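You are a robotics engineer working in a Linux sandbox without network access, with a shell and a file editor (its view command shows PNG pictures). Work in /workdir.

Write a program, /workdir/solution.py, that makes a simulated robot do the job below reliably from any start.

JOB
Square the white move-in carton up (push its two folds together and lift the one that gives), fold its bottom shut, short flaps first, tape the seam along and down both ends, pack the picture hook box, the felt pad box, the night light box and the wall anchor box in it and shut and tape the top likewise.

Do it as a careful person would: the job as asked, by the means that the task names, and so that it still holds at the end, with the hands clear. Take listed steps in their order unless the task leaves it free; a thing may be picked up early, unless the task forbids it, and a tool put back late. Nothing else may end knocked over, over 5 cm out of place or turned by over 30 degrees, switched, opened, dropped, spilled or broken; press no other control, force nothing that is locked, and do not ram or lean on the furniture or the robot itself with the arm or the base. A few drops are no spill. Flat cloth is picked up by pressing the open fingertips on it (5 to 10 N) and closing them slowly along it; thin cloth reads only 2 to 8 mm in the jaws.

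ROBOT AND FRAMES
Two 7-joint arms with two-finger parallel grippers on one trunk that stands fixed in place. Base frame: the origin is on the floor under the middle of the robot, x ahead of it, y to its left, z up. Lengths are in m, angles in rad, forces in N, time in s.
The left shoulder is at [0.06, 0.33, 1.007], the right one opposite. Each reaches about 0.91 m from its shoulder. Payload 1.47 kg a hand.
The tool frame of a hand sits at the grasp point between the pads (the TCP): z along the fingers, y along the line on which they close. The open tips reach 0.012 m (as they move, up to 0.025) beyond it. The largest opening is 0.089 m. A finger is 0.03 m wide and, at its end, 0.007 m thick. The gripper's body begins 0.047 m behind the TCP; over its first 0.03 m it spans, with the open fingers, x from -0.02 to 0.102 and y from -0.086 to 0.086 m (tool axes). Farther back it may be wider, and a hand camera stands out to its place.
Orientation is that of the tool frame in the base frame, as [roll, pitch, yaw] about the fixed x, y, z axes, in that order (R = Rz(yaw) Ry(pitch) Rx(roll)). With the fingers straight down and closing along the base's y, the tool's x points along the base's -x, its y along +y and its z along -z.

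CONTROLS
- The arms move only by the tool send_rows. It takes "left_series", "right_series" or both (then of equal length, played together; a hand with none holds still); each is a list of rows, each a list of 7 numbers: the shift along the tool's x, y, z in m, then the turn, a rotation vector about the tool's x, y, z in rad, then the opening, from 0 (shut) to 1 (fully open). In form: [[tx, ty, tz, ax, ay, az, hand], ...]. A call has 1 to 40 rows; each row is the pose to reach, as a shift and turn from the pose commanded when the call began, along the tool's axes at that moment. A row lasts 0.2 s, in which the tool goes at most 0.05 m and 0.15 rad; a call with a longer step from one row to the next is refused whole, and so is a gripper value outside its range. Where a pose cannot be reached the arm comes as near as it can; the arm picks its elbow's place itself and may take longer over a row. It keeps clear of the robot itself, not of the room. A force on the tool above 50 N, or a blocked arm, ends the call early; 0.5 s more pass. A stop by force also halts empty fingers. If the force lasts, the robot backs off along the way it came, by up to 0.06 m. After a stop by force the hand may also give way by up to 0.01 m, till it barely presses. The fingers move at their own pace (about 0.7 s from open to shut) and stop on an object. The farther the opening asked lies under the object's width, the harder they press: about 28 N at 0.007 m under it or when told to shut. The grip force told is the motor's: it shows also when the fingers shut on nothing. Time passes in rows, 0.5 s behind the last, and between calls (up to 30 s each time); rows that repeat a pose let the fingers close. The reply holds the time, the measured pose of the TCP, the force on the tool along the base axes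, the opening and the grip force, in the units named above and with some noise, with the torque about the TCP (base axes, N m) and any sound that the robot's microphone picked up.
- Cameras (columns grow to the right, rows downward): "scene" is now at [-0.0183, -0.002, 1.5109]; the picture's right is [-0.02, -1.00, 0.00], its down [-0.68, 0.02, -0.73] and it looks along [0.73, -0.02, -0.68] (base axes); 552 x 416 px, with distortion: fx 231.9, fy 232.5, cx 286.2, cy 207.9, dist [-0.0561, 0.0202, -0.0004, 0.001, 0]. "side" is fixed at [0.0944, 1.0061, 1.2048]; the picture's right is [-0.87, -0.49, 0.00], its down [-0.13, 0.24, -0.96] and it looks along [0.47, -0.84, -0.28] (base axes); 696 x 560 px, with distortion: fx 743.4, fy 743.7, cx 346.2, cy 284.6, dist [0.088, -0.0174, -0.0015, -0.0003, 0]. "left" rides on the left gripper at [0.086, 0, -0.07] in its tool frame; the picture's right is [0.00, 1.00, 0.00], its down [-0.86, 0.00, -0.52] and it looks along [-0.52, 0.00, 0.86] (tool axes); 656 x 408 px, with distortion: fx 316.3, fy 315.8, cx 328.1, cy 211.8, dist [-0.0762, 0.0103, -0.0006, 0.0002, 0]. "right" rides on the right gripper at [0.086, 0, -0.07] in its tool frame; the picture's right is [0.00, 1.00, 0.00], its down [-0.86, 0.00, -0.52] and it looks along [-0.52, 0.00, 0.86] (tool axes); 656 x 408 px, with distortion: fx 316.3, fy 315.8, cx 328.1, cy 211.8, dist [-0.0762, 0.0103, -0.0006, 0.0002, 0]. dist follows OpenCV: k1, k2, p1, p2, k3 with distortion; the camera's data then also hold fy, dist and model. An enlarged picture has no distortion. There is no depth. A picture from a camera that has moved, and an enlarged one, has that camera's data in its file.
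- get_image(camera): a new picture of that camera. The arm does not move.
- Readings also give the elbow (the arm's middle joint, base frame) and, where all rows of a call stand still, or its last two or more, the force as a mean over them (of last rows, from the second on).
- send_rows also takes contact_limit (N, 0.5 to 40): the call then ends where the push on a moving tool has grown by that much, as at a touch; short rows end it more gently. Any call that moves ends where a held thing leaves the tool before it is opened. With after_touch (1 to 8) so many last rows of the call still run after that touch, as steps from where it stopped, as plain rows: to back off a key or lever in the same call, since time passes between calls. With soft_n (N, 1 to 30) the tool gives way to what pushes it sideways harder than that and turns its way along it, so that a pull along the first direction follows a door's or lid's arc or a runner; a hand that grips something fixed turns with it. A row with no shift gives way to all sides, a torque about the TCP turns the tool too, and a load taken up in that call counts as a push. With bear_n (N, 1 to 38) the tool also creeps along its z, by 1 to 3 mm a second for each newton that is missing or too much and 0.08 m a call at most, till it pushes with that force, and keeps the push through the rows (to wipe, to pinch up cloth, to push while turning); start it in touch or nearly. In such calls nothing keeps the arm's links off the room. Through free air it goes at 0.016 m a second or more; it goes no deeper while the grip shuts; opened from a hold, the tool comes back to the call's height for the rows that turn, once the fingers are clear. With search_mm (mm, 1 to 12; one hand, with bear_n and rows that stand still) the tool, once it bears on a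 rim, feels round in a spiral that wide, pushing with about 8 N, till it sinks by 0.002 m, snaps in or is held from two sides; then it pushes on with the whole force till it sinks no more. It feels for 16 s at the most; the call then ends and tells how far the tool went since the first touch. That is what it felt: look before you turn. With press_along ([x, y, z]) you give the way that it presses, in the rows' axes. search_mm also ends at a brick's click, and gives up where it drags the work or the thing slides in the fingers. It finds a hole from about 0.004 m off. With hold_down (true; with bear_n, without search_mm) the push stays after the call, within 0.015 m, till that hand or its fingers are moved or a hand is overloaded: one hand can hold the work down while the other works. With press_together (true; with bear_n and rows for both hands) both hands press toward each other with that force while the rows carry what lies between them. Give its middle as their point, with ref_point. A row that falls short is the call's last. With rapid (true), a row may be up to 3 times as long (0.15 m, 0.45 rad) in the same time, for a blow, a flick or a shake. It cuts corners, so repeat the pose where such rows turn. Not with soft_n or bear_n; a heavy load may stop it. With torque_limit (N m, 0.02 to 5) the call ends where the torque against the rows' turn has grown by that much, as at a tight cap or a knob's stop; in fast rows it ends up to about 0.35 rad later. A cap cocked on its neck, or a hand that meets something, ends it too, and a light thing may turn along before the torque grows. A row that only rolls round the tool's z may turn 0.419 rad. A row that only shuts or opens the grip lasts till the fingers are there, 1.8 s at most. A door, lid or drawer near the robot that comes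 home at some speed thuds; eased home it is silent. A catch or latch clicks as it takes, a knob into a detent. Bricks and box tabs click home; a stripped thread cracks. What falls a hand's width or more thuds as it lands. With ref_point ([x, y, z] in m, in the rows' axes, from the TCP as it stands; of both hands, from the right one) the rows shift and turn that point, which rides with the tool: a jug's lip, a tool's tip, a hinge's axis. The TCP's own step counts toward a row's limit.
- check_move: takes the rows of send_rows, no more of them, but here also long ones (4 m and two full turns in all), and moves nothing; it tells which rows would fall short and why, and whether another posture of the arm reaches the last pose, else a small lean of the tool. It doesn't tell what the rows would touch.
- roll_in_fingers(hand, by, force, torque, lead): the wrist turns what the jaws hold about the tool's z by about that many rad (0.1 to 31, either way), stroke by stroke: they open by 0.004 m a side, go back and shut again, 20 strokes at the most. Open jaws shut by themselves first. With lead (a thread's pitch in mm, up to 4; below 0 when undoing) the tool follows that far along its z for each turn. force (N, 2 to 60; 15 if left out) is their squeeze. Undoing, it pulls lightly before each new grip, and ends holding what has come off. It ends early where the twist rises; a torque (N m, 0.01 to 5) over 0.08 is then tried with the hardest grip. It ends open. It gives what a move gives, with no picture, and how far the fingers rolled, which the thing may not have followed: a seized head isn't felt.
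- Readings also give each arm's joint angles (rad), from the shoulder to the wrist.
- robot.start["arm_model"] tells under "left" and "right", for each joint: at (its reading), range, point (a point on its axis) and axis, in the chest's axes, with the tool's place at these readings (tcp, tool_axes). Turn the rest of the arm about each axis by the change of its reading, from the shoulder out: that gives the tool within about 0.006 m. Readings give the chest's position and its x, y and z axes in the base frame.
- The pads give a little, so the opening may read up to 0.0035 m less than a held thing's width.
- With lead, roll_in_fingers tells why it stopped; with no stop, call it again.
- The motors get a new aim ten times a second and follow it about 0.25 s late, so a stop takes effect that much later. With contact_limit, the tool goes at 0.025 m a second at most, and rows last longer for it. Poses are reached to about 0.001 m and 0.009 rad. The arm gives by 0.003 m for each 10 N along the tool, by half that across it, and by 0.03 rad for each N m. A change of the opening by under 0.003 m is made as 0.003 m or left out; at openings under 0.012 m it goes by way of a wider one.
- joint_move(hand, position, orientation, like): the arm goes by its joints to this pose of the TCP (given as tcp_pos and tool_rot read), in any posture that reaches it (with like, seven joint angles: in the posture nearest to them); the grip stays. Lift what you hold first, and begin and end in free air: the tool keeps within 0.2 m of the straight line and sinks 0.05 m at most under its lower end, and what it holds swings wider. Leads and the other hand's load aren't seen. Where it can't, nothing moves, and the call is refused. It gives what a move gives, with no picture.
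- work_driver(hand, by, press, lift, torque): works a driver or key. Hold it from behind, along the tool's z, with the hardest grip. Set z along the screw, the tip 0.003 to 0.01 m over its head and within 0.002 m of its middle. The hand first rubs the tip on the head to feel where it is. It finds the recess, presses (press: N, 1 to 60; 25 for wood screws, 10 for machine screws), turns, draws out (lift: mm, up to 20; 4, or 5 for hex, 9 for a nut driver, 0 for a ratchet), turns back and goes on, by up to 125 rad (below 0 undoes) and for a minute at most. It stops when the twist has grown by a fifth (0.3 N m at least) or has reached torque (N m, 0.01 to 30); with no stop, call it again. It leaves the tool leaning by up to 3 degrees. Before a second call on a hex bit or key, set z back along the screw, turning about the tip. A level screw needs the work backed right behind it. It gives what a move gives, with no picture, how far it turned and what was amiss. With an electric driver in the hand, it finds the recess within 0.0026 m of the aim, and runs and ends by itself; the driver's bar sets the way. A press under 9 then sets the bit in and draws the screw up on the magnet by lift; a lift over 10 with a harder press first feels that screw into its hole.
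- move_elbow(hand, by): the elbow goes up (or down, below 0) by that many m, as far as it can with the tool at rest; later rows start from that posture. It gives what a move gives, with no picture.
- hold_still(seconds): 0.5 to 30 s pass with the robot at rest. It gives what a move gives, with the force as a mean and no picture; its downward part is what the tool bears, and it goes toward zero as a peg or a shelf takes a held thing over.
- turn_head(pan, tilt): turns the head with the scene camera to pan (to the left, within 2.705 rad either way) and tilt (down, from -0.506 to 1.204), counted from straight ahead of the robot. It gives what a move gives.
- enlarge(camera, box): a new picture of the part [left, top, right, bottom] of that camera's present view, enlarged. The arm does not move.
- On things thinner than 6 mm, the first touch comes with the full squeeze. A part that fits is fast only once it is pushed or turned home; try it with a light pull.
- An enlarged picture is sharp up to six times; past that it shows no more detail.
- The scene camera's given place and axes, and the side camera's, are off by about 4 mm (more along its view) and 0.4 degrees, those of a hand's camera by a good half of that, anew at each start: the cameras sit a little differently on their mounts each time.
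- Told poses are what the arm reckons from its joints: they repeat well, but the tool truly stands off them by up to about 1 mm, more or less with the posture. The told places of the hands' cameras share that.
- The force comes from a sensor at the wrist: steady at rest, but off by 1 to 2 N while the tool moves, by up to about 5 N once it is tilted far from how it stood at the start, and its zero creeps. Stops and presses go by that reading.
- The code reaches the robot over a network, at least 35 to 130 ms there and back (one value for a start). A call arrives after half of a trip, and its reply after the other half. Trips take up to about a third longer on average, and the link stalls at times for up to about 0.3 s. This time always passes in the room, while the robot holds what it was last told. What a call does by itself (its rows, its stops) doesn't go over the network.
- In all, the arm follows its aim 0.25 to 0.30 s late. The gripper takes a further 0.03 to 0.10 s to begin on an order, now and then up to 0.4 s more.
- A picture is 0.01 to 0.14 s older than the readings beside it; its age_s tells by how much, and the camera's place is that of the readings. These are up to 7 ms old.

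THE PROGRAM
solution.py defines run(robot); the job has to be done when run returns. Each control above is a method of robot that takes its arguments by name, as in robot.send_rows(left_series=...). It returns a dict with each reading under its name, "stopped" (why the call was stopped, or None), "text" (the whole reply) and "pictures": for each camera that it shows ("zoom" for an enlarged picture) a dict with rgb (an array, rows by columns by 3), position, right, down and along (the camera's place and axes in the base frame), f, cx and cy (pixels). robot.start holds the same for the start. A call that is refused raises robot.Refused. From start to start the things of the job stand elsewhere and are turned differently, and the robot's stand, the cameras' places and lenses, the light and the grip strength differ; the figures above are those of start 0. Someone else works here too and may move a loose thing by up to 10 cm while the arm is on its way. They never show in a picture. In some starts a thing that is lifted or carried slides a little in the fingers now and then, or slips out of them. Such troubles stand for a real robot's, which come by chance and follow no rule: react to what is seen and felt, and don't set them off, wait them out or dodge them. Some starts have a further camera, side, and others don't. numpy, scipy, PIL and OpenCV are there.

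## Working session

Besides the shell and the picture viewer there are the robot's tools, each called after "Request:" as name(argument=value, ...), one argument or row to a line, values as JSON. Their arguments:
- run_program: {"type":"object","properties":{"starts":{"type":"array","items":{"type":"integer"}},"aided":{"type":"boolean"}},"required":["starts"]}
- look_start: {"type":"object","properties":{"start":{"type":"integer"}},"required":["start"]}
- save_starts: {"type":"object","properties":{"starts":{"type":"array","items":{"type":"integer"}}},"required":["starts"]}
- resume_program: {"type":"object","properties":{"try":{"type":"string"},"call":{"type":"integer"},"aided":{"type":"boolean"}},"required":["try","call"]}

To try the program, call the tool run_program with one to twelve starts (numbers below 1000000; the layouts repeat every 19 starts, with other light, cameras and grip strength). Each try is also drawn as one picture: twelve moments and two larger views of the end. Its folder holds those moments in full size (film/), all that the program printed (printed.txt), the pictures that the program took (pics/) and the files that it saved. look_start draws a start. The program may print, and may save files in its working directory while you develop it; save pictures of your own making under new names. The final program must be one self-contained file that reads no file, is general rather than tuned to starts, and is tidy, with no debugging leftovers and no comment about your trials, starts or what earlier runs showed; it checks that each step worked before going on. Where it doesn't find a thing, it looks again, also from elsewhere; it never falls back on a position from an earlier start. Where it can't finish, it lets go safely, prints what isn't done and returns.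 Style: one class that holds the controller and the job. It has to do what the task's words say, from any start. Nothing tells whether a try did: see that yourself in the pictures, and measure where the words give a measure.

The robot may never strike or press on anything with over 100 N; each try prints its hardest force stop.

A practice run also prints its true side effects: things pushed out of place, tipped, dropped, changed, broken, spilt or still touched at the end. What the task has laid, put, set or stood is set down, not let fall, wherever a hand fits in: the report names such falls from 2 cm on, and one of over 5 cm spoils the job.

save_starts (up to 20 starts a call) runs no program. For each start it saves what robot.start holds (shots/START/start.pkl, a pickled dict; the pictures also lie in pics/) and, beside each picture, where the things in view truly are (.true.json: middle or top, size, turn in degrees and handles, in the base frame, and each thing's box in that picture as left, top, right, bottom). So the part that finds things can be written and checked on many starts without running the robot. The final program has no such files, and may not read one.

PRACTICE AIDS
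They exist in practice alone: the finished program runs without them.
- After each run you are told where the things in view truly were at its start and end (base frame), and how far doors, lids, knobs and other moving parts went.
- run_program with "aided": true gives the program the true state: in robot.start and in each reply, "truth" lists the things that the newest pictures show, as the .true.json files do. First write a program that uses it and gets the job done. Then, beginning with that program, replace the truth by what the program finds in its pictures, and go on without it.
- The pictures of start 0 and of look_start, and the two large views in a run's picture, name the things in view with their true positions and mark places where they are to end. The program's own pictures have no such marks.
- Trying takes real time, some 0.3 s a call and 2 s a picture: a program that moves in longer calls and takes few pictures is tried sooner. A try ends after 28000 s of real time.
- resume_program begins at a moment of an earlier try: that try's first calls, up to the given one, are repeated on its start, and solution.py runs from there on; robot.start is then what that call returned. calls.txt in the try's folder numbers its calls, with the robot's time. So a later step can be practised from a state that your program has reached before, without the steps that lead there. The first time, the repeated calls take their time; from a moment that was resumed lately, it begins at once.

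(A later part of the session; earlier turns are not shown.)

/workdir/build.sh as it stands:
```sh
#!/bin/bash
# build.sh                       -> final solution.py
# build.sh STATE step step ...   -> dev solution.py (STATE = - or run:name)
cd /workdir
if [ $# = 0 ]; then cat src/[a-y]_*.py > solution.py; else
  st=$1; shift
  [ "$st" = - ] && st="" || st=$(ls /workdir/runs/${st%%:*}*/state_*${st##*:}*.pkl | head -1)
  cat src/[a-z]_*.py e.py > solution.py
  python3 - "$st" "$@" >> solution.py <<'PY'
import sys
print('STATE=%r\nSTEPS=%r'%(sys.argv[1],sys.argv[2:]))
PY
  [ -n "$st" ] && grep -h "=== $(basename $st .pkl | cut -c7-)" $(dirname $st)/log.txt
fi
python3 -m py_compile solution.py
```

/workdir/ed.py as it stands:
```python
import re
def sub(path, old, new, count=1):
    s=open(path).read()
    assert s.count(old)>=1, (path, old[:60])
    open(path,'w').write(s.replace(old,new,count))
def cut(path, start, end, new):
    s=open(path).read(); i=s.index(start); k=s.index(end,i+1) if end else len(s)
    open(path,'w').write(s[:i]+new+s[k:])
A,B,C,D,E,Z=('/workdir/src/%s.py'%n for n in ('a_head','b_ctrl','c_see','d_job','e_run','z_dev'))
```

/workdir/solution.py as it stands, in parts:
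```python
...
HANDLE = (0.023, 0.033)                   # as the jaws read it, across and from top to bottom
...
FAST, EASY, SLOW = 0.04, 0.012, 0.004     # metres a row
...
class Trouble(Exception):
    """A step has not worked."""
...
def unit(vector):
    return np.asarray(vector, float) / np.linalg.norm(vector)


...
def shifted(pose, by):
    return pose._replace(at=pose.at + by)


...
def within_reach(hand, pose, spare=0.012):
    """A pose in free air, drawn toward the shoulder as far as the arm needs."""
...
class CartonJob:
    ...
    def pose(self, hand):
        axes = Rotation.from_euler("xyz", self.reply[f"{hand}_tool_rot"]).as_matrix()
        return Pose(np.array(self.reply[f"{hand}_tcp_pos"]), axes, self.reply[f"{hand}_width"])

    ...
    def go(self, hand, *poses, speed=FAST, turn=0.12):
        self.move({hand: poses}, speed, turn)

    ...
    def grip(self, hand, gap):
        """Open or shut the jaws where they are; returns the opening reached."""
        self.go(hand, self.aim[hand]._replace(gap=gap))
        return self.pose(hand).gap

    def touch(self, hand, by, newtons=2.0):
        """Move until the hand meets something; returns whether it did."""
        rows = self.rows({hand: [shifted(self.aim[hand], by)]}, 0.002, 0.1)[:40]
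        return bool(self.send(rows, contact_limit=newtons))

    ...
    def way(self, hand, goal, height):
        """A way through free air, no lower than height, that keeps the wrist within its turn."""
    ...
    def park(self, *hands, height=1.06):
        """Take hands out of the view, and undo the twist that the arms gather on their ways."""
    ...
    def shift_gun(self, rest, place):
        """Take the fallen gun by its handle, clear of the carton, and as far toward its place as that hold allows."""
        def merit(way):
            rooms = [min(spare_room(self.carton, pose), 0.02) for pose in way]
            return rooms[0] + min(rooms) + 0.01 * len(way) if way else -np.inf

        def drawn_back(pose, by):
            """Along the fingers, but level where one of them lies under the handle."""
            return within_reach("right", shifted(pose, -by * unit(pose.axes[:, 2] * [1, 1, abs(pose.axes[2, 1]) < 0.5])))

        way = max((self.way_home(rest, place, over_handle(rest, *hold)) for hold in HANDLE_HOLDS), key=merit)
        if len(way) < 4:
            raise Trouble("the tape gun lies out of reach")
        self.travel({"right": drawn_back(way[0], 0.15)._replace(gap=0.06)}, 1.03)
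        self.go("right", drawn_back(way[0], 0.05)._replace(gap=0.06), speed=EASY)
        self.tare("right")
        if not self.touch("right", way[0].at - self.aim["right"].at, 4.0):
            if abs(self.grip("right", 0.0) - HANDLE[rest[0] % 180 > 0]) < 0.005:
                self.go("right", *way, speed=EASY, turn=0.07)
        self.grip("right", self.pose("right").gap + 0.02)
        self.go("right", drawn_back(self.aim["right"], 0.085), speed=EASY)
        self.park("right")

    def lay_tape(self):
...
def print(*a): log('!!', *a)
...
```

```bash
cd /workdir && cat > /tmp/p.py <<'EOF'
from ed import *
sub(D,'''            return within_reach("right", shifted(pose, -by * unit(pose.axes[:, 2] * [1, 1, abs(pose.axes[2, 1]) < 0.5])))
''','''            fingers = unit(pose.axes[:, 2] * [1, 1, abs(pose.axes[2, 1]) < 0.5])
            return within_reach("right", shifted(pose, -by * fingers))
''')
sub(D,'''        if not self.touch("right", way[0].at - self.aim["right"].at, 4.0):
            if abs(self.grip("right", 0.0) - HANDLE[rest[0] % 180 > 0]) < 0.005:
                self.go("right", *way, speed=EASY, turn=0.07)
        self.grip("right", self.pose("right").gap + 0.02)
        self.go("right", drawn_back(self.aim["right"], 0.085), speed=EASY)
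        self.park("right")
''','''        blocked = self.touch("right", way[0].at - self.aim["right"].at, 4.0)
        if not blocked and abs(self.grip("right", 0.0) - HANDLE[rest[0] % 180 > 0]) < 0.005:
            self.go("right", *way, speed=EASY, turn=0.07)
        self.grip("right", self.pose("right").gap + 0.02)
        self.go("right", drawn_back(self.aim["right"], 0.085), speed=EASY)
        self.park("right")
        if blocked:
            raise Trouble("the hand does not get onto the tape gun's handle")
''')
EOF
PYTHONPATH=/workdir python3 /tmp/p.py && ./build.sh && awk 'length>120' solution.py; wc -l solution.py; python3 -m pyflakes solution.py 2>&1 | head; 
python3 - <<'EOF'
import ast,re
src=open('/workdir/solution.py').read()
t=ast.parse(src)
names=set()
for n in ast.walk(t):
    if isinstance(n,(ast.FunctionDef,ast.ClassDef)): names.add(n.name)
for n in t.body:
    if isinstance(n,ast.Assign):
        for x in ast.walk(n):
            if isinstance(x,ast.Name) and isinstance(x.ctx,ast.Store): names.add(x.id)
    if isinstance(n,(ast.Import,ast.ImportFrom)):
        for a in n.names: names.add(a.asname or a.name)
for n in ast.walk(t):
    if isinstance(n,ast.Attribute) and isinstance(n.ctx,ast.Store): names.add(n.attr)
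print([n for n in sorted(names) if len(re.findall(r'\b'+n+r'\b',src))<2])
print(re.findall(r'.*(?:truth|open\(|pickle|start \d|run \d|trial|TODO|debug).*',src))
EOF
diff <(cat src_095/[a-y]_*.py) solution.py | head -260
```

```text
1883 solution.py
python3.13: No module named pyflakes
['__init__', 'run']
[]
6a7
> from itertools import takewhile
55a57
> HANDLE = (0.023, 0.033)                   # as the jaws read it, across and from top to bottom
56a59,63
> # How it comes to rest after a fall, and to where it is then tipped: rolled about its handle, with its tip raised.
> ON_PLATE = (0, 0)
> GUN_RESTS = {ON_PLATE: ON_PLATE, (90, 7): (38, 3), (180, 4): (260, 0), (270, 21): (332, 6)}
> HANDLE_HOLDS = ((0.07, 20, 0), (0.07, 0, 180), (0.07, 35, 0), (0.07, -15, 180), (0.03, 20, 0), (0.03, 0, 180),
>                 (0.03, -30, 180), (0.07, 50, 0), (0.03, 50, 0))      # from the butt, lean toward it, camera's heading
307a315,322
> def best_shift(layers, weights):
>     """Score and spot of the best match of weight maps, one a layer."""
>     shares = [cv2.filter2D(np.float32(layer), -1, np.float32(weight / weight.sum()), borderType=cv2.BORDER_CONSTANT)
>               for layer, weight in zip(layers, weights)]
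>     score = np.prod(np.maximum(shares, 0.0), axis=0) ** (1 / len(layers))
>     return float(score.max()), *MAP[np.unravel_index(score.argmax(), score.shape)][:2]
> 
> 
312,321c327,329
<     best = (-np.inf, None)
<     for yaw in yaws:
<         weights = stencil(x * cos(yaw) + y * sin(yaw), y * cos(yaw) - x * sin(yaw))
<         shares = [cv2.filter2D(layer.astype(np.float32), -1, np.float32(weight / weight.sum()),
<                                borderType=cv2.BORDER_CONSTANT) for layer, weight in zip(layers, weights)]
<         score = np.prod(np.maximum(shares, 0.0), axis=0) ** (1 / len(layers))
<         cell = np.unravel_index(score.argmax(), score.shape)
<         if score[cell] > best[0]:
<             best = (float(score[cell]), Place(*(MAP_CORNER + MAP_CELL * np.array(cell)), float(yaw)))
<     return best[1], best[0]
---
>     score, *place = max((*best_shift(layers, stencil(x * cos(yaw) + y * sin(yaw), y * cos(yaw) - x * sin(yaw))), yaw)
>                         for yaw in yaws)
>     return Place(*place), score
353a362,416
> def filled(edges, low, high):
>     """Points that fill the prism over a convex, anticlockwise outline between these heights above the table."""
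>     grid = np.mgrid[-0.2:0.13:0.0025, -0.08:0.06:0.0025, low:high:0.0025].reshape(3, -1).T + TABLE * UP
>     return grid[np.all([np.cross(b - a, grid - a)[:, 2] > 0 for a, b in edges], axis=0)]
> 
> 
> GUN_PARTS = (      # the red hub and handle, the orange tape, and the plate
>     np.vstack([filled(circle(HUB_RADIUS, 0.0), 0.003, 0.057),
>                filled(rectangle(0.126, 0.024, 0.0), 0.012, 0.047) + (GUN_BUTT + 0.063 * AHEAD) * [1, 1, 0]]),
>     np.vstack([filled(circle(ROLL_RADIUS, 0.0), 0.005, 0.054),
>                filled(outline([(0.045, 0.025, 0), (0.096, -0.07, 0), (0.12, -0.064, 0)]), 0.005, 0.054)]),
>     filled(outline([(-0.076, 0.014, 0), (-0.076, -0.04, 0), (0.106, -0.064, 0), (0.029, 0.014, 0)]), 0.0, 0.003))
> GUN_POINTS = np.vstack(GUN_PARTS)
> 
> 
> def resting(roll, pitch):
>     """The gun on the table with its roll over the origin, turned by these angles."""
>     turn = Rotation.from_euler("xy", [roll, -pitch], degrees=True).as_matrix()
>     x, y, _ = turn @ UP * ROLLER[2]
>     return Pose(np.array([-x, -y, TABLE - (GUN_POINTS @ turn[2]).min()]), turn)
> 
> 
> def gun_stencils(eye, place, rest, yaws):
>     """For each yaw, where a map of the table shows the gun's red, its orange, and neither on and round it."""
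>     gun, middle = resting(*rest), round(0.3 / MAP_CELL)
>     points = gun.at + GUN_POINTS @ gun.axes.T
>     order = points[:, 2].argsort()
>     labels = np.repeat([1, 2, 3], [len(part) for part in GUN_PARTS])[order]
>     for yaw in yaws:
>         rays = placed(place._replace(yaw=yaw), points[order]) - eye
>         cells = (eye + rays * (TABLE - eye[2]) / rays[:, 2:] - point(place))[:, :2] / MAP_CELL
>         shown = np.zeros((2 * middle + 1,) * 2, np.uint8)
>         shown[tuple(np.clip(np.round(cells).astype(int) + middle, 0, 2 * middle).T)] = labels
>         around = (cv2.dilate(shown, np.ones((9, 9), np.uint8)) > 0) & (shown == 0)
>         yield yaw, (shown == 1, shown == 2, (shown == 3) | around)
> 
> 
> def match_gun(picture, guess, rests, turn, step):
>     """The best match of the gun, seen as from the place guessed: its score, its rest and its place."""
>     masks = colours(plan_view(picture, TABLE))
>     layers = (masks["red"], masks["orange"], ~masks["red"] & ~masks["orange"])
>     yaws = guess.yaw + np.arange(-turn, turn, step)
>     score, *place, rest = max((*best_shift(layers, weights), yaw, rest) for rest in rests
>                               for yaw, weights in gun_stencils(picture["position"], guess, rest, yaws))
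>     return score, rest, Place(*place)
> 
> 
> def over_handle(rest, along, pitch, turn):
>     """The hand on the handle of the fallen gun, leaning toward its butt, in the frame of its place."""
>     gun = resting(*rest)
>     spot = gun.at + gun.axes @ (GUN_BUTT + along * AHEAD)
>     spot[2] = max(TABLE + 0.005, spot[2] - 0.018)
>     return touching(spot, UP, leaning(-AHEAD, pitch, heading(turn)), 0.03)._replace(gap=0.0)
> 
> 
818a882,895
>     def find_fallen_gun(self):
>         """How the gun rests and where, whichever side it has fallen on."""
>         matches = []
>         for view in self.views("right", RIGHT_HALF):
>             _, _, place = match_gun(view, Place(*RIGHT_HALF[:2], 0.0), GUN_RESTS, 180, 12)
>             _, rest, place = match_gun(view, place, GUN_RESTS, 180, 6)
>             matches.append(match_gun(view, place, [rest], 6, 1.5))
>             if matches[-1][0] > 0.74:
>                 break
>         score, rest, place = max(matches)
>         if score < 0.6:
>             raise Trouble("the tape gun is not to be seen")
>         return rest, place
> 
820,821c897,901
<         gun, seen = fit_edges(self.look_at(point(guess, -0.05, z=TABLE + 0.04), 0.2), GUN_EDGES, guess, 0.015, 8)
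<         return gun if seen > 0.55 else None
---
>         """The gun if it lies on its plate close to this place, or None."""
>         picture = self.look_at(point(guess, -0.05, z=TABLE + 0.04), 0.2)
>         gun, seen = fit_edges(picture, GUN_EDGES, guess, 0.015, 8)
>         handle = project(picture, placed(gun, GUN_BUTT + np.outer(np.linspace(0.015, 0.11, 9), AHEAD)))
>         return gun if seen > 0.55 and colours(sample(picture["rgb"], handle))["red"].mean() > 0.7 else None
1526c1606
<                 if not self.touch("right", -0.035 * UP, 4.0) and abs(self.grip("right", 0.0) - 0.023) < 0.005:
---
>                 if not self.touch("right", -0.035 * UP, 4.0) and abs(self.grip("right", 0.0) - HANDLE[0]) < 0.005:
1569,1575c1649,1703
<         """See that the gun is back in its place; if it has slipped out on the way, slide it there."""
<         self.gun = self.fit_gun(self.gun_home) or self.find_gun()
<         if apart(self.gun, self.gun_home) > 0.04 or abs(wrap(self.gun.yaw - self.gun_home.yaw)) > 25:
<             self.take_gun()
<             self.put_gun_back([self.gripping_gun(between(self.gun_home, self.gun, share), 0.001 * (share > 0), 0.0)
<                                for share in np.linspace(0, 1, 9)])
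<             self.park("right")
---
>         """See that the gun lies in its place; if it has slipped out of the hand, bring it back there."""
>         for _ in range(7):
>             self.gun = self.fit_gun(self.gun_home)
>             if self.gun:
>                 return
>             rest, place = self.find_fallen_gun()
>             self.gun = self.fit_gun(place) if rest == ON_PLATE else None
>             if self.gun and apart(place, self.gun_home) < 0.04 and abs(wrap(place.yaw - self.gun_home.yaw)) < 25:
>                 return
>             self.shift_gun(rest, self.gun or place)
>         raise Trouble("the tape gun does not get back to its place")
> 
>     def way_home(self, rest, place, hold):
>         """The hand's way with the fallen gun: into the open, round, and then home or over toward its plate.
> 
>         It ends early where the arm would not reach or the hand would meet the table.
>         """
>         def twist(yaw):
>             return (yaw + bearing(hold.axes[:, 0]) - LEAST_TWIST["right"]) % 360
> 
>         clearing = Place(self.table_edge + 0.2, min(-0.55, self.carton.y - 0.34), -35.0)
>         place = place._replace(yaw=clearing.yaw + twist(place.yaw) - twist(clearing.yaw))
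>         stops = [place, clearing._replace(yaw=place.yaw), clearing] + [self.gun_home] * (rest == ON_PLATE)
>         guns = [joined(lying_pose(between(start, end, share), 0.001), resting(*rest))
>                 for start, end in zip(stops, stops[1:]) for share in np.linspace(0, 1, 9)]
>         guns += [joined(lying_pose(stops[-1]), resting(*angles)) for angles in np.linspace(rest, GUN_RESTS[rest], 7)]
>         poses = (joined(gun, joined(inverse(resting(*rest)), hold)) for gun in guns)
>         return list(takewhile(lambda pose: spare_reach("right", pose) > 0.004
>                               and pose.at[2] + (HAND_CORNERS @ pose.axes[2]).min() > TABLE - 0.012, poses))
> 
>     def shift_gun(self, rest, place):
>         """Take the fallen gun by its handle, clear of the carton, and as far toward its place as that hold allows."""
>         def merit(way):
>             rooms = [min(spare_room(self.carton, pose), 0.02) for pose in way]
>             return rooms[0] + min(rooms) + 0.01 * len(way) if way else -np.inf
> 
>         def drawn_back(pose, by):
>             """Along the fingers, but level where one of them lies under the handle."""
>             fingers = unit(pose.axes[:, 2] * [1, 1, abs(pose.axes[2, 1]) < 0.5])
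>             return within_reach("right", shifted(pose, -by * fingers))
> 
>         way = max((self.way_home(rest, place, over_handle(rest, *hold)) for hold in HANDLE_HOLDS), key=merit)
>         if len(way) < 4:
>             raise Trouble("the tape gun lies out of reach")
>         self.travel({"right": drawn_back(way[0], 0.15)._replace(gap=0.06)}, 1.03)
>         self.go("right", drawn_back(way[0], 0.05)._replace(gap=0.06), speed=EASY)
>         self.tare("right")
>         blocked = self.touch("right", way[0].at - self.aim["right"].at, 4.0)
>         if not blocked and abs(self.grip("right", 0.0) - HANDLE[rest[0] % 180 > 0]) < 0.005:
>             self.go("right", *way, speed=EASY, turn=0.07)
>         self.grip("right", self.pose("right").gap + 0.02)
>         self.go("right", drawn_back(self.aim["right"], 0.085), speed=EASY)
>         self.park("right")
>         if blocked:
>             raise Trouble("the hand does not get onto the tape gun's handle")
1679c1807,1810
<         self.gun = self.fit_gun(self.gun) or self.find_gun()
---
>         if self.gun_home:
>             self.fetch_gun()
>         else:
>             self.gun = self.fit_gun(self.gun) or self.find_gun()
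```

```bash
cd /workdir && cp solution.py v/final_104.py && rm -rf src_104 && cp -r src src_104
```

```text
(no output)
```

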